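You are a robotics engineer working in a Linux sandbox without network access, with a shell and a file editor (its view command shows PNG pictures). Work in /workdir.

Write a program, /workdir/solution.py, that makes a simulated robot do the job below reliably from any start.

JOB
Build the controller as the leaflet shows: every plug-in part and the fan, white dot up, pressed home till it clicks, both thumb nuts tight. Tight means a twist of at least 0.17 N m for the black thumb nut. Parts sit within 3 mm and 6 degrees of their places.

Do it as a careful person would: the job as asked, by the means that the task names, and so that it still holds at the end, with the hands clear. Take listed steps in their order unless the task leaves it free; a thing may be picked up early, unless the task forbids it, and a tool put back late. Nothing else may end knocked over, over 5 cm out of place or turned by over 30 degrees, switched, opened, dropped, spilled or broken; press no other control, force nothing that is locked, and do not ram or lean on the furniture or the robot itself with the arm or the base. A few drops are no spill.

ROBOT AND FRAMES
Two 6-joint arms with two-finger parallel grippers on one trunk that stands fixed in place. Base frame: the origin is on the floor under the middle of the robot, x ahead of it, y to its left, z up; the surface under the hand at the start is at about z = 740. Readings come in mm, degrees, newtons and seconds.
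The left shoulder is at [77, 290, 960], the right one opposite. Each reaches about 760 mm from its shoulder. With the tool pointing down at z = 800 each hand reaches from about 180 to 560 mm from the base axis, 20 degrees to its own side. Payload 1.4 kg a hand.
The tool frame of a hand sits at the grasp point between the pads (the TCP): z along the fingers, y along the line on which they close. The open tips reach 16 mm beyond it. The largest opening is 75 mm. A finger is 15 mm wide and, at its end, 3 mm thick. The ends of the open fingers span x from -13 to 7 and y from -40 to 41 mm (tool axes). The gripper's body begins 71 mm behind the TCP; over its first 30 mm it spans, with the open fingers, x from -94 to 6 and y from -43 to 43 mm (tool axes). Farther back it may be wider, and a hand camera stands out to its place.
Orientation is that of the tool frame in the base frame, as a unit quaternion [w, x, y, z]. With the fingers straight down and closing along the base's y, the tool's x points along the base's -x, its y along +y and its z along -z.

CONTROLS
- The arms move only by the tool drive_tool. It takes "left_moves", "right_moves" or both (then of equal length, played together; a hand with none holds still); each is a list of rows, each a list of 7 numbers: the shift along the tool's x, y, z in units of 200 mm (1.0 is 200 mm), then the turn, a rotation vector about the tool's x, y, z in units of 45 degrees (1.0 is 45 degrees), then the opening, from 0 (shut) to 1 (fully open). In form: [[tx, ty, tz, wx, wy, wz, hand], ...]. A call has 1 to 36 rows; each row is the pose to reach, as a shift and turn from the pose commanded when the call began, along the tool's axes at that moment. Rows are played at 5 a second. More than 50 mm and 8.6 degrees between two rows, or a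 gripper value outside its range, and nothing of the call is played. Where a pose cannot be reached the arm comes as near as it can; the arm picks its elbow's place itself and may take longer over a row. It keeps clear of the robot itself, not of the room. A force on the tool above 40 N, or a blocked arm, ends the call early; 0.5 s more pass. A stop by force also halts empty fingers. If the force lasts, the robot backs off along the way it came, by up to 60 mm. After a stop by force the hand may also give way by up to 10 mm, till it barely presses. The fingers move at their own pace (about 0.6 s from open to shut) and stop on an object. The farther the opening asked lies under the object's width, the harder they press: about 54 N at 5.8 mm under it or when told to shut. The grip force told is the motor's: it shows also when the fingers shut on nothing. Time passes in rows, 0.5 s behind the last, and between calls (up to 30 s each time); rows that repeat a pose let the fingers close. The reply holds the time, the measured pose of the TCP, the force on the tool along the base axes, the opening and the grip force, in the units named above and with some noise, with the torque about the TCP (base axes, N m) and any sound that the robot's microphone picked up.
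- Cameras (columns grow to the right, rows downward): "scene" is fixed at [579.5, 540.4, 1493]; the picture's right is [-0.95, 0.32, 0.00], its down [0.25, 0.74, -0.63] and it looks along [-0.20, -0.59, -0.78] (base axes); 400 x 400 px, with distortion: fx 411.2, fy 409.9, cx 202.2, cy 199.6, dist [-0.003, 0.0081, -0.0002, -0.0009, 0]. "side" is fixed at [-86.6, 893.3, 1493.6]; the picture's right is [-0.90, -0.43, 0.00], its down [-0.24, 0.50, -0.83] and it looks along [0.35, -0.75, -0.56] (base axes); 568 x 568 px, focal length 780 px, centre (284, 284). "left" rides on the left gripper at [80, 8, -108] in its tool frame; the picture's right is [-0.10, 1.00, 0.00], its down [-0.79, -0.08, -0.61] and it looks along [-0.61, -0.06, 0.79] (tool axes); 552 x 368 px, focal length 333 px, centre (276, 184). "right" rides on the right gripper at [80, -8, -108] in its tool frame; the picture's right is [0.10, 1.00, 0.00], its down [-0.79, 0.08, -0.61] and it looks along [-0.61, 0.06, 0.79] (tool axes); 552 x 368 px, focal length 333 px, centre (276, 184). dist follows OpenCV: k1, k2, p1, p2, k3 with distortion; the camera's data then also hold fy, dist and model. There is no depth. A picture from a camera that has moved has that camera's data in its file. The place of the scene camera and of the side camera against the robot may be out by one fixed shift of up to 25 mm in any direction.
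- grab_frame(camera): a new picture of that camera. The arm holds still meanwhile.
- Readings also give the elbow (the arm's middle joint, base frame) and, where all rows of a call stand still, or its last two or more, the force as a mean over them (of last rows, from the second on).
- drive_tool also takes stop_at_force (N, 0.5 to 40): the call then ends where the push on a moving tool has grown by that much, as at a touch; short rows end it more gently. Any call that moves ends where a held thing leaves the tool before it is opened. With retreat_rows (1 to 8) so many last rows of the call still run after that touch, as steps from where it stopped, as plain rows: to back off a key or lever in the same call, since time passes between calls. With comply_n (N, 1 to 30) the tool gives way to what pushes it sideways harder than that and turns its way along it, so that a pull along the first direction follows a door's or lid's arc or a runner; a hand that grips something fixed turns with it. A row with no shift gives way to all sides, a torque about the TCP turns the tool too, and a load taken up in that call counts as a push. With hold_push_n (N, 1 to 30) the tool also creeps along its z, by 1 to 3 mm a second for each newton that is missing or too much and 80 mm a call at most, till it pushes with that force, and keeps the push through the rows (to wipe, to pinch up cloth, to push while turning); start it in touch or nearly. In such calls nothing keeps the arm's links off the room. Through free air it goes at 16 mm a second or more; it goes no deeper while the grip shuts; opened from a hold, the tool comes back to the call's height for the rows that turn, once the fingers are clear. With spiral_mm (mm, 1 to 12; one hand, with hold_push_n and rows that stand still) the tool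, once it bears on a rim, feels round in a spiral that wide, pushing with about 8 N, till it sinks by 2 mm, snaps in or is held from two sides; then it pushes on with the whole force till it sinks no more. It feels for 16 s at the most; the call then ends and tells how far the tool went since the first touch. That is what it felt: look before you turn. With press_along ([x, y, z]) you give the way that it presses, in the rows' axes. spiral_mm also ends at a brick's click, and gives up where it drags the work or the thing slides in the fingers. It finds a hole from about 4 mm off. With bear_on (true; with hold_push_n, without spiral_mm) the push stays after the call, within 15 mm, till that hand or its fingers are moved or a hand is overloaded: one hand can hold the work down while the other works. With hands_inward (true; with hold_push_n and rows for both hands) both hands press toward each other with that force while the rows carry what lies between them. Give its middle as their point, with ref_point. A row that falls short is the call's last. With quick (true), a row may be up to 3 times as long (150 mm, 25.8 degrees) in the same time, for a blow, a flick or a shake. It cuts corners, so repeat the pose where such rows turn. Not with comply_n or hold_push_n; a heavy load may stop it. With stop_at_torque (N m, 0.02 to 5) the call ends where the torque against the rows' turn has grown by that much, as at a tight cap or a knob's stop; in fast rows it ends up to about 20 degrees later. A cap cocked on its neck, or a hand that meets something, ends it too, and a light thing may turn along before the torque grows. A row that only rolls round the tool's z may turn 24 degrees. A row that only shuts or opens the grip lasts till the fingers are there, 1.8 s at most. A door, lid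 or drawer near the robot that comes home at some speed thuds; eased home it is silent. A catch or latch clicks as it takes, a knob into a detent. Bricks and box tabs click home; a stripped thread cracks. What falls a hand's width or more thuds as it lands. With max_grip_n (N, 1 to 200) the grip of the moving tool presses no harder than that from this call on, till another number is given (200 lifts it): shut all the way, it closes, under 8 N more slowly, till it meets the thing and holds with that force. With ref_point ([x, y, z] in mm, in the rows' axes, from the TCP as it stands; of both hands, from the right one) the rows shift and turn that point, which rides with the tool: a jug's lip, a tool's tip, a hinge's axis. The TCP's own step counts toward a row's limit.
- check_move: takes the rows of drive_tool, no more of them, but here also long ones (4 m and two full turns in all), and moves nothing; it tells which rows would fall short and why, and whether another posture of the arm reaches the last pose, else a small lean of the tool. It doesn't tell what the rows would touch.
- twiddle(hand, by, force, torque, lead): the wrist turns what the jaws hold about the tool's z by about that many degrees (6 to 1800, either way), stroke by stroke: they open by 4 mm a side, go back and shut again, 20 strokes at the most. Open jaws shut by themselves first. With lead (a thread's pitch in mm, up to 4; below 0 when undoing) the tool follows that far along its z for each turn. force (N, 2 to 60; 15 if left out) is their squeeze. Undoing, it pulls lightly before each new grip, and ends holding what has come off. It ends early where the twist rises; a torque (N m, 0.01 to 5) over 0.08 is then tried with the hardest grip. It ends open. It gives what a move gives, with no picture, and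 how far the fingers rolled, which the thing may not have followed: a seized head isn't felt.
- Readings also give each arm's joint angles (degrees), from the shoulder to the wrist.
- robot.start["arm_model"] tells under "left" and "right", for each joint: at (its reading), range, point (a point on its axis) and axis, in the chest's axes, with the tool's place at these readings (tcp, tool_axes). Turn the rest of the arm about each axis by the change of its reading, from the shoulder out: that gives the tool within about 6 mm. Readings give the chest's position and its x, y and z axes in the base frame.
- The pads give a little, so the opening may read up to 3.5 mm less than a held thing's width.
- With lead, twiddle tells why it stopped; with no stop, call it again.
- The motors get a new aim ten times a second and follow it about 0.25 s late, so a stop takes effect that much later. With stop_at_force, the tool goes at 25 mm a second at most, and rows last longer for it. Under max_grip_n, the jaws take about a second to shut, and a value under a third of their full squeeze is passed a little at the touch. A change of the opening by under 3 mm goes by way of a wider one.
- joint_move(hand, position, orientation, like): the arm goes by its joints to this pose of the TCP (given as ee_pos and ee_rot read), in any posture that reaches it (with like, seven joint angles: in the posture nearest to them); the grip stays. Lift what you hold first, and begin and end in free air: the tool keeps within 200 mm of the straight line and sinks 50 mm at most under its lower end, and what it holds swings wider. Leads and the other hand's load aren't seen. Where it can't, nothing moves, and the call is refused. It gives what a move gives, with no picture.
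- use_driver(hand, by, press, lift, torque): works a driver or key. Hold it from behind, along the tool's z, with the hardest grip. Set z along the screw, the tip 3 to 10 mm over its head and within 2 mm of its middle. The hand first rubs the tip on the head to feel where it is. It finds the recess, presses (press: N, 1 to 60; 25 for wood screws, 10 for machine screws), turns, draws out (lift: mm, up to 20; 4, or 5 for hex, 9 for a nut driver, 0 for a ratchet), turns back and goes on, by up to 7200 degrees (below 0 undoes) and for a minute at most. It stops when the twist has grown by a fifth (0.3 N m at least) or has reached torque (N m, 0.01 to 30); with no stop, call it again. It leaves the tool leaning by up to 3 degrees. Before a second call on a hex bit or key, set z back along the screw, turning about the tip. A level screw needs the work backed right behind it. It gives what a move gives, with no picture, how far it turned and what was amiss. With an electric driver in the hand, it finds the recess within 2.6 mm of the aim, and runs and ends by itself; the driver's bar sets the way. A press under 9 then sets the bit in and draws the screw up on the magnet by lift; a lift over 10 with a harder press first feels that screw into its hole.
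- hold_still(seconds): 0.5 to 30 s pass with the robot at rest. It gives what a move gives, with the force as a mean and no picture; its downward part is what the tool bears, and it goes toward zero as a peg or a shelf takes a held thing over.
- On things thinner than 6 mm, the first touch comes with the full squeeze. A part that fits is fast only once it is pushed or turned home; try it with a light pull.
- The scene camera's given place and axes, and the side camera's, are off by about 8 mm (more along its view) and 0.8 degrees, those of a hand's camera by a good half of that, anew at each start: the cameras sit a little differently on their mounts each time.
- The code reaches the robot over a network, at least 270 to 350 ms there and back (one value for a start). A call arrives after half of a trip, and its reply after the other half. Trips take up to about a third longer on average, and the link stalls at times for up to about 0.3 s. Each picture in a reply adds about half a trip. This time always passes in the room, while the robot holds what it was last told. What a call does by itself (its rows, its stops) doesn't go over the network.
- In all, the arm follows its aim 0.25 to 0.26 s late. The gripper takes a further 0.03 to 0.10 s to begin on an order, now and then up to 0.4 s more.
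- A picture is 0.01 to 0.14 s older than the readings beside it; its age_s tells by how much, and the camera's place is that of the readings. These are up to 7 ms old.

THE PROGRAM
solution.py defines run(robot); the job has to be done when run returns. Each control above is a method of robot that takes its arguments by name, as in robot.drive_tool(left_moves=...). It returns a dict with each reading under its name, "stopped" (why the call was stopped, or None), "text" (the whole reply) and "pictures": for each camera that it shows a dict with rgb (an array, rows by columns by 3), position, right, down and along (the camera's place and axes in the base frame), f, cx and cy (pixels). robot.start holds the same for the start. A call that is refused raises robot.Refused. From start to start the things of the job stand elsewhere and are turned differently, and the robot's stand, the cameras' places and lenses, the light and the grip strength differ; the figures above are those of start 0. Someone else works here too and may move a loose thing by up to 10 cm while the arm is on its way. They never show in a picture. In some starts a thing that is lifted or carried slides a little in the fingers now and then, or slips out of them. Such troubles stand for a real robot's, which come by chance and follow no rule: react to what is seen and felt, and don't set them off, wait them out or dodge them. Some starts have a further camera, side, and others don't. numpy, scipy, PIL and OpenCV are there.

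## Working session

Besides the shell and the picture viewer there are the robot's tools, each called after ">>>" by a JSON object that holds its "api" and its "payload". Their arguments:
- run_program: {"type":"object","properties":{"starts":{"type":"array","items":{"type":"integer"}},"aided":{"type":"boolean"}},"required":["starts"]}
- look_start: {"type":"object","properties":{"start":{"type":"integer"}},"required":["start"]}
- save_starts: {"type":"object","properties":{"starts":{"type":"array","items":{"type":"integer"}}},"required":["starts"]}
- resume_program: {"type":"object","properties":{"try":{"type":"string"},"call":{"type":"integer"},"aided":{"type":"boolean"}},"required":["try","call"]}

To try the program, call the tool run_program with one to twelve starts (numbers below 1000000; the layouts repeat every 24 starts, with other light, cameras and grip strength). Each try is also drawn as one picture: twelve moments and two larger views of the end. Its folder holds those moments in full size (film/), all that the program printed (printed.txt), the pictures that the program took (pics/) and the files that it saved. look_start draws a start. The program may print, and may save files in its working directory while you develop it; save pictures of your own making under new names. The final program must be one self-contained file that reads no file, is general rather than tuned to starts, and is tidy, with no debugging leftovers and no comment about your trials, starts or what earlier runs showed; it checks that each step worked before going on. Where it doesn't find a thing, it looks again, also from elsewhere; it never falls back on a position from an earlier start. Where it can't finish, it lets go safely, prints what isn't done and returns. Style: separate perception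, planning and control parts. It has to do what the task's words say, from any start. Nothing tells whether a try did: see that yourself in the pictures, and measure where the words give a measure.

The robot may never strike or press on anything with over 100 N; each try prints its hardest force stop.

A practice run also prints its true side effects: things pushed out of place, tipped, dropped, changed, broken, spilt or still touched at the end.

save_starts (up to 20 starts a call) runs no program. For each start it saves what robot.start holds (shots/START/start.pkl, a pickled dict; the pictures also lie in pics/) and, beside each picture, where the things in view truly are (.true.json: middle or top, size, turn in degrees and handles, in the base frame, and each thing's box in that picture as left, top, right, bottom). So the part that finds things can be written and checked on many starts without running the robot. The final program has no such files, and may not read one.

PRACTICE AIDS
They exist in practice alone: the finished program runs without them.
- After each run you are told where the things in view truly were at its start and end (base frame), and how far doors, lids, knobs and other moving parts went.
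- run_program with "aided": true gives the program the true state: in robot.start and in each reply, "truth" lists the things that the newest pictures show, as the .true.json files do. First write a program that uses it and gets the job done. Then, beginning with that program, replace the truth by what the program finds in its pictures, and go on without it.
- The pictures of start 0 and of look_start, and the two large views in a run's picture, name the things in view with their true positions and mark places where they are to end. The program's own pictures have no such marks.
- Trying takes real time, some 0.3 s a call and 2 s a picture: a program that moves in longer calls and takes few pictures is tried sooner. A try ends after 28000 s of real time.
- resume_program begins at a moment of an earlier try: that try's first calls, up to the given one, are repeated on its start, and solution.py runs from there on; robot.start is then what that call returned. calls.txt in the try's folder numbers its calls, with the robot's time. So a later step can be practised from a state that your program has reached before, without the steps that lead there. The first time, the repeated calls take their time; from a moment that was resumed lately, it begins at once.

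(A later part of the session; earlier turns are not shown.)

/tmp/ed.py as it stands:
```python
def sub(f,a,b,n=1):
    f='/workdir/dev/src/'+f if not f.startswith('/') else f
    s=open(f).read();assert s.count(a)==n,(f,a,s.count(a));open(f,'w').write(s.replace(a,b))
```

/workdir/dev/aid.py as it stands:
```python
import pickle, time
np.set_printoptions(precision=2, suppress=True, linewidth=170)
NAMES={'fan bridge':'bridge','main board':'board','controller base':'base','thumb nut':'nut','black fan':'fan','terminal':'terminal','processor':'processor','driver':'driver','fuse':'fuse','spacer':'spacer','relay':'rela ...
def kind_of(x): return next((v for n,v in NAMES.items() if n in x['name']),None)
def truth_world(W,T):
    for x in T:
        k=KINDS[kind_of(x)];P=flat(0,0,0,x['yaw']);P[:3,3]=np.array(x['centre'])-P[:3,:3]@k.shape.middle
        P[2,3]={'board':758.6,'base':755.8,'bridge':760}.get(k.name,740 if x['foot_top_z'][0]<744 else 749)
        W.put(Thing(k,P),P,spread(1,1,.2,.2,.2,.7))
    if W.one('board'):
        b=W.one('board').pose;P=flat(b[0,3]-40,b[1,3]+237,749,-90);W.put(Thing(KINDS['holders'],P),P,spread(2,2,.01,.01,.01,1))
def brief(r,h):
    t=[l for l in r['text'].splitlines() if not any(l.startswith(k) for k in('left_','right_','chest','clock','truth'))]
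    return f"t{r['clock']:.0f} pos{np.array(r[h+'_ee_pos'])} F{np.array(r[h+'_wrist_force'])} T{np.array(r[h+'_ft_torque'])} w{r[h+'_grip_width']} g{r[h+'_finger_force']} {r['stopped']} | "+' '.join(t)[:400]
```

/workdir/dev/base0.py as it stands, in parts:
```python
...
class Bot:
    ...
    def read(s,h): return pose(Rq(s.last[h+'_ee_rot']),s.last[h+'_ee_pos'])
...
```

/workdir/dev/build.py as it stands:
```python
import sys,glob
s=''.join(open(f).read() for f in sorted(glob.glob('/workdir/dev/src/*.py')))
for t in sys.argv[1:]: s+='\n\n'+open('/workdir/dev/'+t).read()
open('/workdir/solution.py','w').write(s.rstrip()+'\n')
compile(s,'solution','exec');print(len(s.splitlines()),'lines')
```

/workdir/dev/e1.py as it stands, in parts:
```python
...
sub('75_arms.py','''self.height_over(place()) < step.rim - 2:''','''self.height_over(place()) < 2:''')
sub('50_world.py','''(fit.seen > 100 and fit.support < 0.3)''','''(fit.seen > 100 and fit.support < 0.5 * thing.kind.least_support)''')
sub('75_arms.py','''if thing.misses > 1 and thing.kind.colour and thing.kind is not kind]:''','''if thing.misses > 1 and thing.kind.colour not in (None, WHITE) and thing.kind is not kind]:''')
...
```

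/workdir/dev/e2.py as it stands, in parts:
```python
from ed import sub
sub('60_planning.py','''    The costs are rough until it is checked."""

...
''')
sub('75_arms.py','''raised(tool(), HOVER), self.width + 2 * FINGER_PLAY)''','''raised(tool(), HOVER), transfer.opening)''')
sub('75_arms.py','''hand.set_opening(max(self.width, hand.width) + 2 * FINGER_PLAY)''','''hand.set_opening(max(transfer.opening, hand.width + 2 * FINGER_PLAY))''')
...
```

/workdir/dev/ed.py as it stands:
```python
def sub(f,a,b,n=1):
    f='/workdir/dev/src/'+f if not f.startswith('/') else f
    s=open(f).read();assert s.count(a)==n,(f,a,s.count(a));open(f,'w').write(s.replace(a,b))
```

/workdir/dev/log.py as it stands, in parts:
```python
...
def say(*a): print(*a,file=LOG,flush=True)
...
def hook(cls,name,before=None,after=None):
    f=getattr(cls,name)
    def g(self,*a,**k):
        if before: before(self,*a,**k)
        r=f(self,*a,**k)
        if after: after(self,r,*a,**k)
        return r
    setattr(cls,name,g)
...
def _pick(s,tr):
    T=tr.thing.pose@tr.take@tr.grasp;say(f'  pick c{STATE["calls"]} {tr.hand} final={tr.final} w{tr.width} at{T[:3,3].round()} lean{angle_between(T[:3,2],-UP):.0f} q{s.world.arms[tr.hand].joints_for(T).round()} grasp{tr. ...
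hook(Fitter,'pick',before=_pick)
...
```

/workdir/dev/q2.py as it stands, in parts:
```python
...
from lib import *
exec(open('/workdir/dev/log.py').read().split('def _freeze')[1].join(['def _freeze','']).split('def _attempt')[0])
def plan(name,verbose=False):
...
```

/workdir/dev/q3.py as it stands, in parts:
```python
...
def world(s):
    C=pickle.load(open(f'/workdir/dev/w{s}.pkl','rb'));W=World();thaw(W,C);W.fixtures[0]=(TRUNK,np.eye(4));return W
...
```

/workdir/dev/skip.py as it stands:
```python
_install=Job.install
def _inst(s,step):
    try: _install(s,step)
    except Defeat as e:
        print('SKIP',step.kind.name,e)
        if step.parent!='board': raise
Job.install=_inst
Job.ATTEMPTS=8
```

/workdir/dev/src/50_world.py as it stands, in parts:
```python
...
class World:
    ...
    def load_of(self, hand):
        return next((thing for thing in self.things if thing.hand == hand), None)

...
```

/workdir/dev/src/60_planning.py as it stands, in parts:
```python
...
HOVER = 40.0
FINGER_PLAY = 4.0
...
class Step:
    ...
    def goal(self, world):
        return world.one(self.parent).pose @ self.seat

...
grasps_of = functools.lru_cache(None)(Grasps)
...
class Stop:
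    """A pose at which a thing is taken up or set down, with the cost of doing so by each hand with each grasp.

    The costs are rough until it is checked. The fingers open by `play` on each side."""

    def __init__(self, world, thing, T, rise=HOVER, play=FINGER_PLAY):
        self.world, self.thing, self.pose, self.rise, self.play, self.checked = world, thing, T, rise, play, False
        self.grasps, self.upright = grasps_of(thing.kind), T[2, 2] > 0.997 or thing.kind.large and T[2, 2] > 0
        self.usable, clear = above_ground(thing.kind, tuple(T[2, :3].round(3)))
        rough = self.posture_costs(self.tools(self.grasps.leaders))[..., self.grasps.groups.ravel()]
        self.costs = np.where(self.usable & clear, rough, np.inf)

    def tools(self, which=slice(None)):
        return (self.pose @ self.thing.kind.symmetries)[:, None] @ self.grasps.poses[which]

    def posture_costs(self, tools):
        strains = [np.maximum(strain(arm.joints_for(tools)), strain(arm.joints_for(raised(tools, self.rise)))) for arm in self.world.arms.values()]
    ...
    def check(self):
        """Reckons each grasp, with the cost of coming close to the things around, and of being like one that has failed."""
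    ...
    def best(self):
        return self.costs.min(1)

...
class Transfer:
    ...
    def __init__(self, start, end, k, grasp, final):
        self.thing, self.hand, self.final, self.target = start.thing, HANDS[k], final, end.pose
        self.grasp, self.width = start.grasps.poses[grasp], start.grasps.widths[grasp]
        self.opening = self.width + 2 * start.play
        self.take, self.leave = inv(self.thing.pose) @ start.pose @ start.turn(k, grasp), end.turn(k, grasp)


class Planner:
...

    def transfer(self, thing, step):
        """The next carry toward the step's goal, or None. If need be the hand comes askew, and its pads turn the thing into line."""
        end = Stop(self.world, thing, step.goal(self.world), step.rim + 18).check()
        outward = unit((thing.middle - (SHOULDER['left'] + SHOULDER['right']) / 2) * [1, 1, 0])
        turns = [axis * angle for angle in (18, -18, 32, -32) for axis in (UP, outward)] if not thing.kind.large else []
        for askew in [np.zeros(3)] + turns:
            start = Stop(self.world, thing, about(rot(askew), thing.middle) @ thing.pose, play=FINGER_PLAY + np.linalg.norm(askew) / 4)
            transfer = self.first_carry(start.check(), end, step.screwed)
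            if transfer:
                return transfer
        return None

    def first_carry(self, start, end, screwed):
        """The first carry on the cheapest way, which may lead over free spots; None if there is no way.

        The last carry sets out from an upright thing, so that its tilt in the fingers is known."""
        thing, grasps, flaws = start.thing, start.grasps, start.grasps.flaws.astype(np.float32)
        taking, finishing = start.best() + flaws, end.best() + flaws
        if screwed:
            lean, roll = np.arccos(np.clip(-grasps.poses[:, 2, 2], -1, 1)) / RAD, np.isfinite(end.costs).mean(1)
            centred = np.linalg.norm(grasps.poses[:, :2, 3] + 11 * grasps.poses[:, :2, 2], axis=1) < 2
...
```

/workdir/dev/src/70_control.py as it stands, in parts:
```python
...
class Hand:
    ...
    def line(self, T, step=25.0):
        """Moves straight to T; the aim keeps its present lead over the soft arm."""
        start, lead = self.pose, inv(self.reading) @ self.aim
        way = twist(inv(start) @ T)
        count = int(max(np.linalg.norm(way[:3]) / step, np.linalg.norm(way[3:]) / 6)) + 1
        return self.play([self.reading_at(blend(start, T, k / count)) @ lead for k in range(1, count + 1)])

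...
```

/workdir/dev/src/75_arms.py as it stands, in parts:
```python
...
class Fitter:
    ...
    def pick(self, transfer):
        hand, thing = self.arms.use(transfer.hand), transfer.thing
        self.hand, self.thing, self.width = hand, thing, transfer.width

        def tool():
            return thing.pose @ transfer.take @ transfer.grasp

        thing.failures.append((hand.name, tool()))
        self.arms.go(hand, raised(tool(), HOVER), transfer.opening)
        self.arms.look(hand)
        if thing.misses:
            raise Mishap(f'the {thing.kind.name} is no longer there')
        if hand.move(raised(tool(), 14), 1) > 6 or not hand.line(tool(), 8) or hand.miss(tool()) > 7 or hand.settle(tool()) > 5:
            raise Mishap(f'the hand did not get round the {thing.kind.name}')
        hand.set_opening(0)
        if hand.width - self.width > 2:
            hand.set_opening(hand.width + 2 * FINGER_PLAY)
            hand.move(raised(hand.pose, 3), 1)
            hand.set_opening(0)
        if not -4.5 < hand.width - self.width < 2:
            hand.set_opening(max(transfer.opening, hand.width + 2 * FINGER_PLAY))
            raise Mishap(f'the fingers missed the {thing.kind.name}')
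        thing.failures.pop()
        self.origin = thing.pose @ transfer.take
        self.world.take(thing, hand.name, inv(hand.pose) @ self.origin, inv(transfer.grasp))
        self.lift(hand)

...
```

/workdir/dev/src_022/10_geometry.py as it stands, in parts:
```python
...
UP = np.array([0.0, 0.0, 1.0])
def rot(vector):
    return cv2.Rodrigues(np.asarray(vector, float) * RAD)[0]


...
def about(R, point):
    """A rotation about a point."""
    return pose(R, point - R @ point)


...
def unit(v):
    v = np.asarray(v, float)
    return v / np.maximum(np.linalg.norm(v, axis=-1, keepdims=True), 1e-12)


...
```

```bash
cd /workdir/dev; cat > /tmp/e.py <<'E'
import sys;sys.path.insert(0,'/workdir/dev')
from ed import sub
C,A,P,W,S,F,J='70_control.py','75_arms.py','60_planning.py','50_world.py','30_shapes.py','55_finder.py','80_job.py'
s=open('/workdir/dev/src/'+P).read()
a=s.index("    def transfer(self, thing, step):");b=s.index("    def first_carry(")
s=s[:a]+'''    def transfer(self, thing, step):
        """The next carry toward the step's goal, or None. If need be the hand comes askew, and its pads turn the thing into line."""
        end = Stop(self.world, thing, step.goal(self.world), step.rim + 18).check()
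        starts = [Stop(self.world, thing, thing.pose).check()]
        if starts[0].best().min() > 6 and not thing.kind.large:
            outward = unit(thing.middle * [1, 1, 0])
            starts += [Stop(self.world, thing, about(rot(roll * outward + yaw * UP), thing.middle) @ thing.pose, askew=np.hypot(roll, yaw)).check()
                       for roll, yaw in itertools.product((0, 16, -16, 30, -30), repeat=2) if roll or yaw]
        starts.sort(key=lambda start: start.best().min() + start.askew / 6)
        return next(filter(None, (self.first_carry(start, end, step.screwed) for start in starts[:3])), None)

'''+s[b:]
open('/workdir/dev/src/'+P,'w').write(s)
sub(P,'''    The costs are rough until it is checked. The fingers open by `play` on each side."""

    def __init__(self, world, thing, T, rise=HOVER, play=FINGER_PLAY):
        self.world, self.thing, self.pose, self.rise, self.play, self.checked = world, thing, T, rise, play, False
        self.grasps, self.upright = grasps_of(thing.kind), T[2, 2] > 0.997 or thing.kind.large and T[2, 2] > 0
''','''    The costs are rough until it is checked. If the thing truly lies `askew` to the pose, the fingers need more `play`."""

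    def __init__(self, world, thing, T, rise=HOVER, askew=0.0):
        self.world, self.thing, self.pose, self.rise, self.checked = world, thing, T, rise, False
        self.grasps, self.askew, self.play = grasps_of(thing.kind), askew, FINGER_PLAY + round(askew / 8)
        self.upright = T[2, 2] > (0 if thing.kind.large else 0.997) and not askew
''')
sub(P,"        self.opening = self.width + 2 * start.play\n","        self.opening, self.widest = self.width + 2 * start.play, self.width + 2 + start.askew / 4\n")
sub(A,"        if hand.width - self.width > 2:\n","        if hand.width > transfer.widest:\n")
sub(A,"        if not -4.5 < hand.width - self.width < 2:\n","        if not self.width - 4.5 < hand.width < transfer.widest:\n")
sub(A,"        self.origin = thing.pose @ transfer.take\n","        self.origin, self.width = thing.pose @ transfer.take, max(self.width, hand.width)\n")
E
python3 /tmp/e.py; timeout 400 python3 q2.py ../runs/022_start56/state172.pkl 32 33 34 36 42 43 45 46 2>&1 | cut -c1-170
```

```text
  driver [716.  31. 748.] tilt178 left w22.0 lean55/35 strain[0.8 0.1] room[-1.1  4.7] -> [337. 227. 748.] tilt90 8s
  driver [330. 220. 748.] tilt90 right w18.3 lean50/40 strain[0.  0.1] room[4.4 5.4] -> [330. -70. 740.] tilt0 3s
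  driver [330. -70. 750.] tilt0 right w18.3 lean0/0 strain[0. 0.] room[8.  5.2] final 1s
  fuse [418. 228. 743.] tilt93 left w19.0 lean12/15 strain[0. 0.] room[1.4 2.3] -> [410. 220. 743.] tilt90 5s
  fuse [410. 230. 743.] tilt90 left w19.0 lean35/55 strain[0.1 0.1] room[1.9 3.8] -> [330. -80. 740.] tilt0 3s
  fuse [330. -80. 750.] tilt0 right w6.0 lean5/5 strain[0. 0.] room[8.  3.7] final 0s
  nut [ 713. -368.  747.] tilt0 right w23.7 lean45/45 strain[0.2 0. ] room[4.3 5.3] -> [330.  70. 740.] tilt0 11s
  nut [330.  70. 747.] tilt0 left w23.7 lean15/15 strain[0.  0.1] room[5.6 5.6] final 3s
../runs/022_start56/state172.pkl 49s
  processor [628. 138. 758.] tilt0 left w17.6 lean45/45 strain[0.4 0.1] room[3.4 8. ] -> [330. -10. 740.] tilt0 3s
  processor [330. -10. 749.] tilt0 right w17.6 lean15/15 strain[0.  0.2] room[8.  4.4] final 0s
  driver [715.  34. 750.] tilt178 left w22.0 lean56/35 strain[0.6 0.1] room[-0.5  4.7] -> [337. 247. 748.] tilt90 6s
  driver [330. 240. 748.] tilt90 right w18.3 lean50/40 strain[0.  0.1] room[4.4 5.3] -> [330. -60. 740.] tilt0 3s
  driver [330. -60. 750.] tilt0 right w13.7 lean5/5 strain[0.  0.1] room[8.  5.8] final 1s
  fuse [421. 227. 742.] tilt84 left w19.0 lean34/50 strain[0.  0.1] room[1.2 8. ] -> [330. -60. 740.] tilt0 2s
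  fuse [330. -60. 750.] tilt0 right w6.0 lean5/5 strain[0. 0.] room[8.  3.7] final 0s
  nut [ 715. -369.  747.] tilt0 right w23.7 lean50/50 strain[0.1 0.1] room[4.6 5. ] -> [410. 230. 740.] tilt0 12s
  nut [410. 230. 747.] tilt0 left w23.7 lean15/15 strain[0.  0.1] room[2.6 2.6] final 3s
/workdir/dev/w32.pkl 45s
  processor [580. 225. 758.] tilt0 left w17.6 lean20/20 strain[0.1 0.1] room[4.5 8. ] -> [430. 280. 740.] tilt0 1s
  processor [430. 280. 749.] tilt0 left w17.6 lean15/15 strain[0.2 0. ] room[8.  4.4] final 1s
/workdir/dev/w33.pkl 22s
  terminal [658. 122. 747.] tilt89 left w16.0 lean41/40 strain[0.2 0.1] room[5.3 5. ] -> [410. 359. 746.] tilt90 2s
  terminal [410. 370. 746.] tilt90 left w16.0 lean35/55 strain[0.  0.1] room[4.2 6.1] -> [360.  10. 749.] tilt0 1s
  terminal [360.  10. 760.] tilt0 right w12.3 lean0/0 strain[0.1 0. ] room[8.  5.1] final 0s
/workdir/dev/w34.pkl 22s
  driver [317. 119. 747.] tilt93 left w22.0 lean2/5 strain[0.  0.1] room[2.  5.1] -> [337. 257. 748.] tilt90 2s
  driver [330. 250. 748.] tilt90 right w18.3 lean50/40 strain[0.  0.1] room[4.4 8. ] -> [ 490. -400.  749.] tilt0 1s
  driver [ 490. -400.  759.] tilt0 right w18.3 lean0/0 strain[0. 0.] room[8.  5.2] final 0s
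/workdir/dev/w36.pkl 24s
  processor [634. 189. 749.] tilt0 left w52.0 lean30/30 strain[0.1 0.1] room[2.6 2.8] -> [400. 400. 740.] tilt0 1s
  processor [400. 400. 749.] tilt0 left w17.6 lean5/5 strain[0.  0.1] room[8. 6.] final 0s
  driver [602.  43. 749.] tilt178 right w22.0 lean50/40 strain[0.1 0.2] room[2.8 3.6] -> [ 490. -350.  757.] tilt90 9s
  driver [ 490. -340.  757.] tilt90 right w18.3 lean35/55 strain[0.1 0. ] room[6.  5.8] -> [360. 130. 749.] tilt0 3s
  driver [360. 130. 759.] tilt0 left w18.3 lean0/0 strain[0. 0.] room[8.  5.2] final 1s
  terminal [508. 187. 755.] tilt91 left w16.0 lean14/15 strain[0.  0.1] room[3.2 7.3] -> [360. 251. 746.] tilt90 3s
  terminal [360. 240. 746.] tilt90 right w16.0 lean50/40 strain[0.1 0.1] room[4.2 6.1] -> [ 490. -340.  749.] tilt0 1s
  terminal [ 490. -340.  760.] tilt0 right w12.3 lean5/5 strain[0.  0.1] room[8.  5.1] final 0s
/workdir/dev/w42.pkl 43s
  missing processor
/workdir/dev/w43.pkl 20s
  driver [381. 206. 749.] tilt179 left w16.0 lean41/50 strain[0.  0.3] room[4.1 3.5] -> [410. 380. 748.] tilt90 3s
  driver [410. 390. 748.] tilt90 left w18.3 lean35/55 strain[0.1 0.1] room[5.5 6.5] -> [490. 400. 740.] tilt0 1s
  driver [490. 400. 750.] tilt0 left w18.3 lean20/20 strain[0.  0.1] room[8.  5.2] final 1s
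  terminal [447. 102. 758.] tilt45 left w16.0 lean5/40 strain[0.1 0.1] room[3.9 8. ] -> [350.  20. 749.] tilt0 2s
  terminal [350.  20. 760.] tilt0 right w12.3 lean0/0 strain[0. 0.] room[8.  5.1] final 1s
/workdir/dev/w45.pkl 25s
  fan [ 329. -295.  754.] tilt13 right w39.6 lean8/5 strain[0.2 0. ] room[8.  6.2] -> [ 490. -310.  749.] tilt0 1s
  fan [ 490. -310.  759.] tilt0 right w39.6 lean10/10 strain[0. 0.] room[8.  3.7] final 0s
/workdir/dev/w46.pkl 16s
```

```bash
cd /workdir/dev; sed -i "s/+('' if tr.final else f' to{tr.target/+f' open{tr.opening-tr.width:.0f}'+('' if tr.final else f' to{tr.target/" log.py; cat >> log.py <<'E'
hook(Hand,'set_opening',after=lambda s,r,o,**k: o==0 and not STATE['job'].world.load_of(s.name) and say(f'   close w{s.width}'))
E
python3 build.py aid.py log.py skip.py
```

```text
2352 lines
```

>>> {"api": "run_program", "payload": {"starts": [60,61,62,63,64,65,66,67,68,69,70,71], "aided": true}}

```text
start 60: the program ran to its end; ended at 1453 s after 706 calls; force stops 0; side effects: none; picture: runs/024_start60/film.png
truly, at the start (base frame, mm): grey controller base middle [411.0, -73.0, 788.0], turned -90.0 degrees; green main board middle [551.0, -105.0, 768.0], turned -90.0 degrees; white spacer middle [413.0, 179.0, 771.0], turned -62.0 degrees; white spacer middle [302.0, 150.0, 762.0], turned -157.0 degrees; grey fan bridge middle [377.0, -309.0, 761.0], turned -90.0 degrees; processor module middle [304.0, 266.0, 749.0], turned -171.0 degrees; purple driver module middle [315.0, -24.0, 750.0], turned -158.0 degrees; purple driver module middle [351.0, 193.0, 759.0], turned 71.0 degrees; purple driver module middle [310.0, 127.0, 748.0], turned 174.0 degrees; yellow relay middle [582.0, 206.0, 760.0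], turned 43.0 degrees; red fuse middle [631.0, 197.0, 750.0], turned -107.0 degrees; orange terminal middle [275.0, -140.0, 751.0], turned 29.0 degrees; orange terminal middle [425.0, 145.0, 760.0], turned 12.0 degrees; black thumb nut middle [285.0, -223.0, 747.0], turned -38.0 degrees; black thumb nut middle [440.0, -257.0, 756.0], turned 61.0 degrees; black fan middle [464.0, -314.0, 759.0], turned 123.0 degrees
truly, at the end (base frame, mm): grey controller base middle [411.0, -73.0, 788.0], turned -90.0 degrees; green main board middle [411.0, -73.0, 776.0], turned -90.0 degrees; white spacer middle [418.0, 20.0, 789.0], turned -60.0 degrees; white spacer middle [418.0, -165.0, 789.0], turned -127.0 degrees; grey fan bridge middle [418.0, -73.0, 816.0], turned -90.0 degrees; processor module middle [446.0, -28.0, 777.0], turned -90.0 degrees; purple driver module middle [380.0, -42.0, 778.0], turned 90.0 degrees; purple driver module middle [380.0, -6.0, 778.0], turned -90.0 degrees; purple driver module middle [380.0, -78.0, 778.0], turned -90.0 degrees; yellow relay middle [447.0, -125.0, 779.0], turned 88.0 degrees; red fuse middle [413.0, -126.0, 778.0], turned -91.0 degrees; orange terminal middle [375.0, -153.0, 779.0], turned 90.0 degrees; orange terminal middle [375.0, -117.0, 779.0], turned -90.0 degrees; black thumb nut middle [417.0, -165.0, 822.0], turned 16.0 degrees; black thumb nut middle [417.0, 19.0, 822.0], turned 147.0 degrees; black fan middle [418.0, -73.0, 825.0], turned 180.0 degrees
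The controller is built.

start 61: the program ran to its end; ended at 1375 s after 653 calls; force stops 0; side effects: none; picture: runs/024_start61/film.png
truly, at the start (base frame, mm): grey controller base middle [361.0, -73.0, 788.0], turned -90.0 degrees; green main board middle [501.0, -105.0, 768.0], turned -90.0 degrees; white spacer middle [270.0, 240.0, 762.0], turned 67.0 degrees; white spacer middle [366.0, 191.0, 771.0], turned 27.0 degrees; grey fan bridge middle [327.0, -309.0, 761.0], turned -90.0 degrees; processor module middle [300.0, 122.0, 758.0], turned -17.0 degrees; purple driver module middle [369.0, 90.0, 759.0], turned 178.0 degrees; purple driver module middle [236.0, 89.0, 750.0], turned -73.0 degrees; purple driver module middle [560.0, 210.0, 759.0], turned -63.0 degrees; yellow relay middle [459.0, 153.0, 760.0], turned 63.0 degrees; red fuse middle [556.0, 168.0, 759.0], turned -58.0 degrees; orange terminal middle [305.0, 260.0, 751.0], turned -66.0 degrees; orange terminal middle [256.0, -44.0, 751.0], turned 84.0 degrees; black thumb nut middle [461.0, -363.0, 756.0], turned 57.0 degrees; black thumb nut middle [416.0, -233.0, 756.0], turned 86.0 degrees; black fan middle [240.0, -213.0, 750.0], turned -148.0 degrees
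truly, at the end (base frame, mm): grey controller base middle [361.0, -73.0, 788.0], turned -90.0 degrees; green main board middle [362.0, -73.0, 776.0], turned -90.0 degrees; white spacer middle [368.0, 18.0, 789.0], turned 140.0 degrees; white spacer middle [368.0, -165.0, 789.0], turned -93.0 degrees; grey fan bridge middle [368.0, -73.0, 816.0], turned 90.0 degrees; processor module middle [396.0, -29.0, 777.0], turned -90.0 degrees; purple driver module middle [330.0, -43.0, 778.0], turned 89.0 degrees; purple driver module middle [330.0, -7.0, 778.0], turned -90.0 degrees; purple driver module middle [330.0, -79.0, 778.0], turned -90.0 degrees; yellow relay middle [397.0, -125.0, 779.0], turned -90.0 degrees; red fuse middle [363.0, -127.0, 778.0], turned -90.0 degrees; orange terminal middle [325.0, -153.0, 779.0], turned -90.0 degrees; orange terminal middle [325.0, -117.0, 779.0], turned 90.0 degrees; black thumb nut middle [368.0, 19.0, 822.0], turned -119.0 degrees; black thumb nut middle [367.0, -165.0, 822.0], turned 115.0 degrees; black fan middle [368.0, -73.0, 825.0], turned 0.0 degrees
The controller is built.

start 62: the program ran to its end; ended at 1424 s after 637 calls; force stops 0; side effects: none; picture: runs/024_start62/film.png
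truly, at the start (base frame, mm): grey controller base middle [411.0, -73.0, 788.0], turned -90.0 degrees; green main board middle [551.0, -105.0, 768.0], turned -90.0 degrees; white spacer middle [341.0, 102.0, 771.0], turned -168.0 degrees; white spacer middle [423.0, 77.0, 771.0], turned 88.0 degrees; grey fan bridge middle [377.0, -309.0, 761.0], turned -90.0 degrees; processor module middle [602.0, 190.0, 758.0], turned -72.0 degrees; purple driver module middle [386.0, 192.0, 759.0], turned 90.0 degrees; purple driver module middle [285.0, -81.0, 750.0], turned -170.0 degrees; purple driver module middle [317.0, 275.0, 750.0], turned -155.0 degrees; yellow relay middle [655.0, 195.0, 751.0], turned 143.0 degrees; red fuse middle [275.0, 221.0, 750.0], turned 10.0 degrees; orange terminal middle [413.0, 114.0, 760.0], turned 85.0 degrees; orange terminal middle [488.0, 139.0, 760.0], turned -93.0 degrees; black thumb nut middle [511.0, -250.0, 756.0], turned 87.0 degrees; black thumb nut middle [461.0, -225.0, 756.0], turned 158.0 degrees; black fan middle [291.0, -256.0, 750.0], turned 84.0 degrees
truly, at the end (base frame, mm): grey controller base middle [492.0, -175.0, 794.0], turned -157.0 degrees; green main board middle [493.0, -174.0, 782.0], turned -157.0 degrees; white spacer middle [579.0, -144.0, 799.0], turned 151.0 degrees; white spacer middle [410.0, -216.0, 790.0], turned 64.0 degrees; grey fan bridge middle [494.0, -181.0, 821.0], turned -157.0 degrees; processor module middle [547.0, -188.0, 784.0], turned -157.0 degrees; purple driver module middle [542.0, -119.0, 786.0], turned 23.0 degrees; purple driver module middle [509.0, -133.0, 785.0], turned -156.0 degrees; purple driver module middle [475.0, -147.0, 783.0], turned 22.0 degrees;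 yellow relay middle [459.0, -227.0, 782.0], turned 23.0 degrees; red fuse middle [445.0, -197.0, 780.0], turned -157.0 degrees; orange terminal middle [406.0, -172.0, 780.0], turned 23.0 degrees; orange terminal middle [439.0, -158.0, 782.0], turned -158.0 degrees; black thumb nut middle [408.0, -216.0, 823.0], turned 11.0 degrees; black thumb nut middle [578.0, -145.0, 833.0], turned -53.0 degrees; black fan middle [291.0, -256.0, 750.0], turned 84.0 degrees
Trying again: the robot refused a call: row 1 steps farther than a row can; nothing moved.
While making good: a hand was stopped on its way.
While making good: the nut could not be set down.
While making good: the nut could not be set down.
SKIP nut the hands could not be freed
Stopped, because the hands could not be freed.
Not done: nut, fan

start 63: the program ran to its end; ended at 1725 s after 803 calls; force stops 0; side effects: none; picture: runs/024_start63/film.png
truly, at the start (base frame, mm): grey controller base middle [361.0, -73.0, 788.0], turned -90.0 degrees; green main board middle [501.0, -105.0, 768.0], turned -90.0 degrees; white spacer middle [266.0, -4.0, 762.0], turned 72.0 degrees; white spacer middle [542.0, 210.0, 771.0], turned -151.0 degrees; grey fan bridge middle [327.0, -309.0, 761.0], turned -90.0 degrees; processor module middle [614.0, 230.0, 749.0], turned 82.0 degrees; purple driver module middle [214.0, 91.0, 750.0], turned -138.0 degrees; purple driver module middle [269.0, 69.0, 750.0], turned -4.0 degrees; purple driver module middle [545.0, 163.0, 759.0], turned 25.0 degrees; yellow relay middle [330.0, 153.0, 760.0], turned -180.0 degrees; red fuse middle [364.0, 159.0, 759.0], turned -89.0 degrees; orange terminal middle [309.0, 189.0, 760.0], turned -29.0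 degrees; orange terminal middle [331.0, 291.0, 751.0], turned 100.0 degrees; black thumb nut middle [396.0, -292.0, 756.0], turned 77.0 degrees; black thumb nut middle [414.0, -240.0, 756.0], turned 118.0 degrees; black fan middle [249.0, -262.0, 750.0], turned 126.0 degrees
truly, at the end (base frame, mm): grey controller base middle [361.0, -73.0, 788.0], turned -90.0 degrees; green main board middle [361.0, -73.0, 776.0], turned -90.0 degrees; white spacer middle [367.0, -165.0, 789.0], turned 118.0 degrees; white spacer middle [368.0, 19.0, 789.0], turned 148.0 degrees; grey fan bridge middle [367.0, -73.0, 816.0], turned 90.0 degrees; processor module middle [395.0, -29.0, 777.0], turned -90.0 degrees; purple driver module middle [328.0, -78.0, 778.0], turned -90.0 degrees; purple driver module middle [329.0, -6.0, 778.0], turned -90.0 degrees; purple driver module middle [329.0, -42.0, 778.0], turned -90.0 degrees; yellow relay middle [397.0, -125.0, 779.0], turned 90.0 degrees; red fuse middle [363.0, -127.0, 778.0], turned -90.0 degrees; orange terminal middle [325.0, -117.0, 779.0], turned -90.0 degrees; orange terminal middle [325.0, -153.0, 779.0], turned 90.0 degrees; black thumb nut middle [367.0, 19.0, 822.0], turned -164.0 degrees; black thumb nut middle [367.0, -165.0, 822.0], turned -163.0 degrees; black fan middle [367.0, -73.0, 825.0], turned -90.0 degrees
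The controller is built.

start 64: the program ran to its end; ended at 1322 s after 610 calls; force stops 0; side effects: none; picture: runs/024_start64/film.png
truly, at the start (base frame, mm): grey controller base middle [411.0, -73.0, 788.0], turned -90.0 degrees; green main board middle [551.0, -105.0, 768.0], turned -90.0 degrees; white spacer middle [272.0, 130.0, 762.0], turned -65.0 degrees; white spacer middle [317.0, 68.0, 762.0], turned -105.0 degrees; grey fan bridge middle [377.0, -309.0, 761.0], turned -90.0 degrees; processor module middle [692.0, 187.0, 749.0], turned -44.0 degrees; purple driver module middle [370.0, 205.0, 759.0], turned -173.0 degrees; purple driver module middle [290.0, 186.0, 750.0], turned 88.0 degrees; purple driver module middle [420.0, 174.0, 759.0], turned -163.0 degrees; yellow relay middle [471.0, -205.0, 760.0], turned 95.0 degrees; red fuse middle [421.0, 245.0, 750.0], turned 67.0 degrees; orange terminal middle [336.0, 186.0, 760.0], turned -60.0 degrees; orange terminal middle [265.0, 74.0, 751.0], turned -29.0 degrees; black thumb nut middle [301.0, -127.0, 747.0], turned 149.0 degrees; black thumb nut middle [461.0, -362.0, 756.0], turned -113.0 degrees; black fan middle [291.0, -208.0, 750.0], turned 50.0 degrees
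truly, at the end (base frame, mm): grey controller base middle [412.0, -73.0, 788.0], turned -90.0 degrees; green main board middle [412.0, -73.0, 776.0], turned -90.0 degrees; white spacer middle [418.0, 19.0, 789.0], turned -98.0 degrees; white spacer middle [417.0, -164.0, 789.0], turned -139.0 degrees; grey fan bridge middle [418.0, -73.0, 816.0], turned -90.0 degrees; processor module middle [446.0, -30.0, 777.0], turned -90.0 degrees; purple driver module middle [381.0, -43.0, 778.0], turned 90.0 degrees; purple driver module middle [381.0, -7.0, 778.0], turned 90.0 degrees; purple driver module middle [380.0, -79.0, 778.0], turned 90.0 degrees; yellow relay middle [448.0, -126.0, 779.0], turned 90.0 degrees; red fuse middle [414.0, -128.0, 778.0], turned -90.0 degrees; orange terminal middle [376.0, -117.0, 779.0], turned -90.0 degrees; orange terminal middle [376.0, -153.0, 779.0], turned 90.0 degrees; black thumb nut middle [418.0, 19.0, 822.0], turned -33.0 degrees; black thumb nut middle [417.0, -165.0, 822.0], turned -83.0 degrees; black fan middle [418.0, -73.0, 825.0], turned 180.0 degrees
The controller is built.

start 65: the program ran to its end; ended at 1203 s after 572 calls; force stops 0; side effects: none; picture: runs/024_start65/film.png
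truly, at the start (base frame, mm): grey controller base middle [411.0, -123.0, 788.0], turned -90.0 degrees; green main board middle [551.0, -155.0, 768.0], turned -90.0 degrees; white spacer middle [341.0, 76.0, 771.0], turned 58.0 degrees; white spacer middle [536.0, 161.0, 771.0], turned -5.0 degrees; grey fan bridge middle [377.0, -359.0, 761.0], turned -90.0 degrees; processor module middle [570.0, 100.0, 758.0], turned -90.0 degrees; purple driver module middle [400.0, 217.0, 750.0], turned -105.0 degrees; purple driver module middle [419.0, 122.0, 759.0], turned -48.0 degrees; purple driver module middle [268.0, -99.0, 750.0], turned -165.0 degrees; yellow relay middle [388.0, 27.0, 760.0], turned -38.0 degrees; red fuse middle [299.0, 70.0, 750.0], turned 140.0 degrees; orange terminal middle [420.0, 80.0, 760.0], turned -120.0 degrees; orange terminal middle [336.0, 144.0, 760.0], turned 60.0 degrees; black thumb nut middle [282.0, -234.0, 747.0], turned -68.0 degrees; black thumb nut middle [485.0, -293.0, 756.0], turned 108.0 degrees; black fan middle [459.0, -378.0, 759.0], turned 19.0 degrees
truly, at the end (base frame, mm): grey controller base middle [412.0, -124.0, 788.0], turned -90.0 degrees; green main board middle [412.0, -124.0, 776.0], turned -90.0 degrees; white spacer middle [418.0, -32.0, 789.0], turned 121.0 degrees; white spacer middle [419.0, -216.0, 789.0], turned -2.0 degrees; grey fan bridge middle [418.0, -124.0, 816.0], turned 90.0 degrees; processor module middle [445.0, -80.0, 777.0], turned -90.0 degrees; purple driver module middle [380.0, -58.0, 778.0], turned -90.0 degrees; purple driver module middle [379.0, -94.0, 778.0], turned 90.0 degrees; yellow relay middle [448.0, -176.0, 779.0], turned -90.0 degrees; red fuse middle [414.0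, -178.0, 778.0], turned 90.0 degrees; orange terminal middle [376.0, -168.0, 779.0], turned -89.0 degrees; orange terminal middle [376.0, -204.0, 779.0], turned 91.0 degrees; black thumb nut middle [418.0, -32.0, 822.0], turned -10.0 degrees; black thumb nut middle [418.0, -216.0, 822.0], turned 110.0 degrees; black fan middle [418.0, -124.0, 825.0], turned 90.0 degrees; green cloth middle [558.0, 282.0, 759.0], its own corners [[596.0, 340.0, 741.0], [658.0, 305.0, 743.0], [492.0, 259.0, 741.0], [527.0, 352.0, 743.0]], 24% lying open
The controller is built.

start 66: the program ran to its end; ended at 1835 s after 898 calls; force stops 0; side effects: none; picture: runs/024_start66/film.png
truly, at the start (base frame, mm): grey controller base middle [361.0, -73.0, 788.0], turned -90.0 degrees; green main board middle [501.0, -105.0, 768.0], turned -90.0 degrees; white spacer middle [307.0, 201.0, 771.0], turned -179.0 degrees; white spacer middle [297.0, 83.0, 771.0], turned -162.0 degrees; grey fan bridge middle [327.0, -309.0, 761.0], turned -90.0 degrees; processor module middle [628.0, 198.0, 749.0], turned -95.0 degrees; purple driver module middle [355.0, 70.0, 759.0], turned -144.0 degrees; purple driver module middle [317.0, 151.0, 759.0], turned 136.0 degrees; purple driver module middle [598.0, 51.0, 750.0], turned 5.0 degrees; yellow relay middle [556.0, 175.0, 760.0], turned 5.0 degrees; red fuse middle [209.0, -68.0, 750.0], turned 163.0 degrees; orange terminal middle [501.0, 194.0, 755.0], turned 94.0 degrees; orange terminal middle [473.0, 43.0, 760.0], turned -5.0 degrees; black thumb nut middle [397.0, -220.0, 756.0], turned -97.0 degrees; black thumb nut middle [215.0, -211.0, 747.0], turned 34.0 degrees; black fan middle [418.0, -375.0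, 759.0], turned 161.0 degrees
truly, at the end (base frame, mm): grey controller base middle [361.0, -73.0, 788.0], turned -90.0 degrees; green main board middle [360.0, -72.0, 776.0], turned -90.0 degrees; white spacer middle [366.0, 19.0, 789.0], turned 134.0 degrees; white spacer middle [367.0, -165.0, 789.0], turned 177.0 degrees; grey fan bridge middle [367.0, -73.0, 816.0], turned 90.0 degrees; processor module middle [394.0, -28.0, 777.0], turned -90.0 degrees; purple driver module middle [328.0, -6.0, 778.0], turned 90.0 degrees; purple driver module middle [328.0, -42.0, 778.0], turned 90.0 degrees; purple driver module middle [328.0, -78.0, 778.0], turned -90.0 degrees; yellow relay middle [396.0, -124.0, 779.0], turned -90.0 degrees; red fuse middle [362.0, -126.0, 778.0], turned 90.0 degrees; orange terminal middle [355.0, 245.0, 746.0], turned 1.0 degrees; orange terminal middle [324.0, -116.0, 779.0], turned -90.0 degrees; black thumb nut middle [367.0, -165.0, 822.0], turned -22.0 degrees; black thumb nut middle [367.0, 19.0, 822.0], turned 55.0 degrees; black fan middle [367.0, -73.0, 825.0], turned -90.0 degrees
Trying again: the fingers missed the driver.
Trying again: the fingers missed the driver.
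SKIP terminal it did not come to sit in its place
Trying again: a thing has slipped out of the fingers.
The controller is built.

start 67: the program ran to its end; ended at 1591 s after 747 calls; force stops 0; side effects: none; picture: runs/024_start67/film.png
truly, at the start (base frame, mm): grey controller base middle [461.0, -23.0, 788.0], turned -90.0 degrees; green main board middle [601.0, -55.0, 768.0], turned -90.0 degrees; white spacer middle [366.0, 25.0, 762.0], turned 82.0 degrees; white spacer middle [459.0, 207.0, 771.0], turned 39.0 degrees; grey fan bridge middle [427.0, -259.0, 761.0], turned -90.0 degrees; processor module middle [670.0, 245.0, 756.0], turned 1.0 degrees; purple driver module middle [323.0, 109.0, 750.0], turned -177.0 degrees; purple driver module middle [320.0, -10.0, 750.0], turned 146.0 degrees; purple driver module middle [458.0, 154.0, 759.0], turned 7.0 degrees; yellow relay middle [367.0, 100.0, 751.0], turned 162.0 degrees; red fuse middle [386.0, 202.0, 759.0], turned 9.0 degrees; orange terminal middle [580.0, 261.0, 760.0], turned 80.0 degrees; orange terminal middle [363.0, 296.0, 751.0], turned 16.0 degrees; black thumb nut middle [323.0, -116.0, 747.0], turned -168.0 degrees; black thumb nut middle [635.0, -310.0, 756.0], turned 158.0 degrees; black fan middle [501.0, -201.0, 759.0], turned 120.0 degrees
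truly, at the end (base frame, mm): grey controller base middle [341.0, -95.0, 783.0], turned -52.0 degrees; green main board middle [341.0, -95.0, 771.0], turned -52.0 degrees; white spacer middle [289.0, -19.0, 780.0], turned 29.0 degrees; white spacer middle [402.0, -164.0, 789.0], turned -15.0 degrees; grey fan bridge middle [343.0, -91.0, 811.0], turned -52.0 degrees; processor module middle [330.0, 168.0, 751.0], turned -45.0 degrees; purple driver module middle [320.0, -120.0, 771.0], turned -52.0 degrees; purple driver module middle [275.0, -63.0, 767.0], turned 128.0 degrees; purple driver module middle [297.0, -91.0, 769.0], turned -52.0 degrees; yellow relay middle [401.0, -113.0, 778.0], turned 128.0 degrees; red fuse middle [376.0, -136.0, 775.0], turned -52.0 degrees; orange terminal middle [340.0, -152.0, 773.0], turned 128.0 degrees; orange terminal middle [362.0, -180.0, 775.0], turned 128.0 degrees; black thumb nut middle [286.0, -19.0, 812.0], turned -131.0 degrees; black thumb nut middle [399.0, -164.0, 822.0], turned -93.0 degrees; black fan middle [502.0, -203.0, 759.0], turned 120.0 degrees
SKIP processor it did not come to sit in its place
Trying again: the robot refused a call: row 1 steps farther than a row can; nothing moved.
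While making good: a hand was stopped on its way.
While making good: a hand was stopped on its way.
While making good: a hand was stopped on its way.
SKIP nut the hands could not be freed
Stopped, because the hands could not be freed.
Not done: nut, fan

start 68: the program ran to its end; ended at 1446 s after 696 calls; force stops 0; side effects: none; picture: runs/024_start68/film.png
truly, at the start (base frame, mm): grey controller base middle [461.0, -23.0, 788.0], turned -90.0 degrees; green main board middle [601.0, -55.0, 768.0], turned -90.0 degrees; white spacer middle [450.0, 183.0, 771.0], turned 127.0 degrees; white spacer middle [526.0, 173.0, 771.0], turned -176.0 degrees; grey fan bridge middle [427.0, -259.0, 761.0], turned -90.0 degrees; processor module middle [368.0, 175.0, 749.0], turned 96.0 degrees; purple driver module middle [430.0, 284.0, 750.0], turned 48.0 degrees; purple driver module middle [663.0, 234.0, 759.0], turned 149.0 degrees; purple driver module middle [481.0, 131.0, 759.0], turned 62.0 degrees; yellow relay middle [620.0, 125.0, 761.0], turned -90.0 degrees; red fuse middle [360.0, 285.0, 750.0], turned 44.0 degrees; orange terminal middle [437.0, 115.0, 760.0], turned -67.0 degrees; orange terminal middle [533.0, 252.0, 760.0], turned -41.0 degrees; black thumb nut middle [479.0, -176.0, 756.0], turned -4.0 degrees; black thumb nut middle [647.0, -317.0, 756.0], turned -173.0 degrees; black fan middle [513.0, -300.0, 759.0], turned -118.0 degrees
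truly, at the end (base frame, mm): grey controller base middle [462.0, -23.0, 788.0], turned -90.0 degrees; green main board middle [463.0, -23.0, 776.0], turned -90.0 degrees; white spacer middle [469.0, 70.0, 789.0], turned 82.0 degrees; white spacer middle [468.0, -115.0, 789.0], turned 95.0 degrees; grey fan bridge middle [468.0, -22.0, 816.0], turned -90.0 degrees; processor module middle [497.0, 21.0, 777.0], turned -90.0 degrees; purple driver module middle [430.0, 7.0, 778.0], turned 91.0 degrees; purple driver module middle [431.0, -29.0, 778.0], turned 92.0 degrees; purple driver module middle [431.0, 43.0, 778.0], turned -91.0 degrees; yellow relay middle [498.0, -76.0, 779.0], turned -90.0 degrees; red fuse middle [464.0, -78.0, 778.0], turned -90.0 degrees; orange terminal middle [426.0, -103.0, 779.0], turned 90.0 degrees; orange terminal middle [426.0, -67.0, 779.0], turned -91.0 degrees; black thumb nut middle [468.0, -115.0, 822.0], turned 142.0 degrees; black thumb nut middle [468.0, 69.0, 822.0], turned -27.0 degrees; black fan middle [468.0, -22.0, 825.0], turned -90.0 degrees
Trying again: the hand did not get round the spacer.
The controller is built.

start 69: the program ran to its end; ended at 1554 s after 760 calls; force stops 0; side effects: none; picture: runs/024_start69/film.png
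truly, at the start (base frame, mm): grey controller base middle [411.0, -123.0, 788.0], turned -90.0 degrees; green main board middle [551.0, -155.0, 768.0], turned -90.0 degrees; white spacer middle [255.0, -91.0, 762.0], turned -51.0 degrees; white spacer middle [267.0, 46.0, 762.0], turned -18.0 degrees; grey fan bridge middle [377.0, -359.0, 761.0], turned -90.0 degrees; processor module middle [670.0, 120.0, 749.0], turned -31.0 degrees; purple driver module middle [392.0, 206.0, 750.0], turned 67.0 degrees; purple driver module middle [303.0, 65.0, 750.0], turned -78.0 degrees; purple driver module middle [573.0, 150.0, 759.0], turned -40.0 degrees; yellow relay middle [373.0, 88.0, 760.0], turned -40.0 degrees; red fuse middle [280.0, -32.0, 750.0], turned 8.0 degrees; orange terminal middle [346.0, 159.0, 760.0], turned 46.0 degrees; orange terminal middle [458.0, 102.0, 759.0], turned 3.0 degrees; black thumb nut middle [439.0, -315.0, 756.0], turned 11.0 degrees; black thumb nut middle [265.0, -266.0, 747.0], turned -65.0 degrees; black fan middle [457.0, -442.0, 759.0], turned 13.0 degrees
truly, at the end (base frame, mm): grey controller base middle [412.0, -123.0, 788.0], turned -90.0 degrees; green main board middle [412.0, -124.0, 776.0], turned -90.0 degrees; white spacer middle [418.0, -215.0, 789.0], turned 174.0 degrees; white spacer middle [417.0, -31.0, 789.0], turned 29.0 degrees; grey fan bridge middle [418.0, -123.0, 816.0], turned 90.0 degrees; processor module middle [446.0, -80.0, 777.0], turned -90.0 degrees; purple driver module middle [380.0, -130.0, 778.0], turned 90.0 degrees; purple driver module middle [380.0, -58.0, 778.0], turned -89.0 degrees; purple driver module middle [380.0, -94.0, 778.0], turned -90.0 degrees; yellow relay middle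 [448.0, -176.0, 779.0], turned -90.0 degrees; red fuse middle [414.0, -178.0, 778.0], turned 90.0 degrees; orange terminal middle [376.0, -168.0, 779.0], turned 90.0 degrees; orange terminal middle [376.0, -203.0, 779.0], turned 90.0 degrees; black thumb nut middle [418.0, -215.0, 822.0], turned 124.0 degrees; black thumb nut middle [417.0, -31.0, 822.0], turned -47.0 degrees; black fan middle [418.0, -123.0, 825.0], turned 90.0 degrees
Trying again: the fingers missed the driver.
Trying again: the hand did not get round the nut.
Trying again: the hand did not get round the nut.
The controller is built.

start 70: the program ran to its end; ended at 1729 s after 838 calls; force stops 0; side effects: none; picture: runs/024_start70/film.png
truly, at the start (base frame, mm): grey controller base middle [411.0, -123.0, 788.0], turned -90.0 degrees; green main board middle [551.0, -155.0, 768.0], turned -90.0 degrees; white spacer middle [628.0, 100.0, 762.0], turned -121.0 degrees; white spacer middle [483.0, 55.0, 771.0], turned 9.0 degrees; grey fan bridge middle [377.0, -359.0, 761.0], turned -90.0 degrees; processor module middle [423.0, 116.0, 758.0], turned -88.0 degrees; purple driver module middle [315.0, 79.0, 750.0], turned 174.0 degrees; purple driver module middle [285.0, -18.0, 750.0], turned 83.0 degrees; purple driver module middle [361.0, 97.0, 759.0], turned -118.0 degrees; yellow relay middle [372.0, 25.0, 760.0], turned 90.0 degrees; red fuse middle [533.0, -7.0, 759.0], turned -9.0 degrees; orange terminal middle [324.0, 24.0, 751.0], turned -128.0 degrees; orange terminal middle [297.0, -129.0, 751.0], turned -116.0 degrees; black thumb nut middle [467.0, -296.0, 756.0], turned -133.0 degrees; black thumb nut middle [452.0, -439.0, 756.0], turned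 51.0 degrees; black fan middle [311.0, -303.0, 755.0], turned 110.0 degrees
truly, at the end (base frame, mm): grey controller base middle [412.0, -123.0, 788.0], turned -90.0 degrees; green main board middle [412.0, -123.0, 776.0], turned -90.0 degrees; white spacer middle [418.0, -31.0, 789.0], turned -169.0 degrees; white spacer middle [417.0, -215.0, 789.0], turned -94.0 degrees; grey fan bridge middle [418.0, -123.0, 816.0], turned 90.0 degrees; processor module middle [446.0, -80.0, 777.0], turned -90.0 degrees; purple driver module middle [380.0, -57.0, 778.0], turned -90.0 degrees; purple driver module middle [380.0, -129.0, 778.0], turned 90.0 degrees; purple driver module middle [380.0, -93.0, 778.0], turned -90.0 degrees; yellow relay middle [448.0, -175.0, 779.0], turned 90.0 degrees; red fuse middle [414.0, -177.0, 778.0], turned 90.0 degrees; orange terminal middle [376.0, -168.0, 779.0], turned -90.0 degrees; orange terminal middle [376.0, -204.0, 779.0], turned -90.0 degrees; black thumb nut middle [418.0, -215.0, 822.0], turned -157.0 degrees; black thumb nut middle [418.0, -31.0, 822.0], turned 103.0 degrees; black fan middle [418.0, -123.0, 825.0], turned -90.0 degrees
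Trying again: the fan did not click home.
Trying again: the fan did not click home.
Trying again: the fan did not click home.
The controller is built.

start 71: the program ran to its end; ended at 1356 s after 659 calls; force stops 0; side effects: none; picture: runs/024_start71/film.png
truly, at the start (base frame, mm): grey controller base middle [461.0, -23.0, 788.0], turned -90.0 degrees; green main board middle [601.0, -55.0, 768.0], turned -90.0 degrees; white spacer middle [654.0, 239.0, 771.0], turned -135.0 degrees; white spacer middle [526.0, 147.0, 771.0], turned 166.0 degrees; grey fan bridge middle [427.0, -259.0, 761.0], turned -90.0 degrees; processor module middle [380.0, 171.0, 756.0], turned -2.0 degrees; purple driver module middle [435.0, 260.0, 759.0], turned -18.0 degrees; purple driver module middle [321.0, 142.0, 750.0], turned 107.0 degrees; purple driver module middle [537.0, 228.0, 759.0], turned 96.0 degrees; yellow relay middle [311.0, 255.0, 751.0], turned -116.0 degrees; red fuse middle [421.0, 340.0, 750.0], turned 174.0 degrees; orange terminal middle [450.0, 204.0, 760.0], turned -8.0 degrees; orange terminal middle [365.0, 264.0, 751.0], turned 140.0 degrees; black thumb nut middle [335.0, -148.0, 747.0], turned 114.0 degrees; black thumb nut middle [617.0, -306.0, 756.0], turned 96.0 degrees; black fan middle [525.0, -295.0, 759.0], turned 162.0 degrees
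truly, at the end (base frame, mm): grey controller base middle [462.0, -23.0, 788.0], turned -90.0 degrees; green main board middle [462.0, -22.0, 776.0], turned -90.0 degrees; white spacer middle [469.0, 69.0, 789.0], turned 164.0 degrees; white spacer middle [468.0, -115.0, 789.0], turned 165.0 degrees; grey fan bridge middle [469.0, -22.0, 816.0], turned -90.0 degrees; processor module middle [497.0, 21.0, 777.0], turned -90.0 degrees; purple driver module middle [431.0, 8.0, 778.0], turned -90.0 degrees; purple driver module middle [431.0, -28.0, 778.0], turned 90.0 degrees; purple driver module middle [431.0, 44.0, 778.0], turned 90.0 degrees; yellow relay middle [498.0, -74.0, 779.0], turned -90.0 degrees; red fuse middle [464.0, -77.0, 778.0], turned 90.0 degrees; orange terminal middle [426.0, -103.0, 779.0], turned -90.0 degrees; orange terminal middle [426.0, -66.0, 779.0], turned 90.0 degrees; black thumb nut middle [468.0, -115.0, 822.0], turned 148.0 degrees; black thumb nut middle [468.0, 69.0, 822.0], turned -90.0 degrees; black fan middle [469.0, -22.0, 825.0], turned 180.0 degrees
The controller is built.
```

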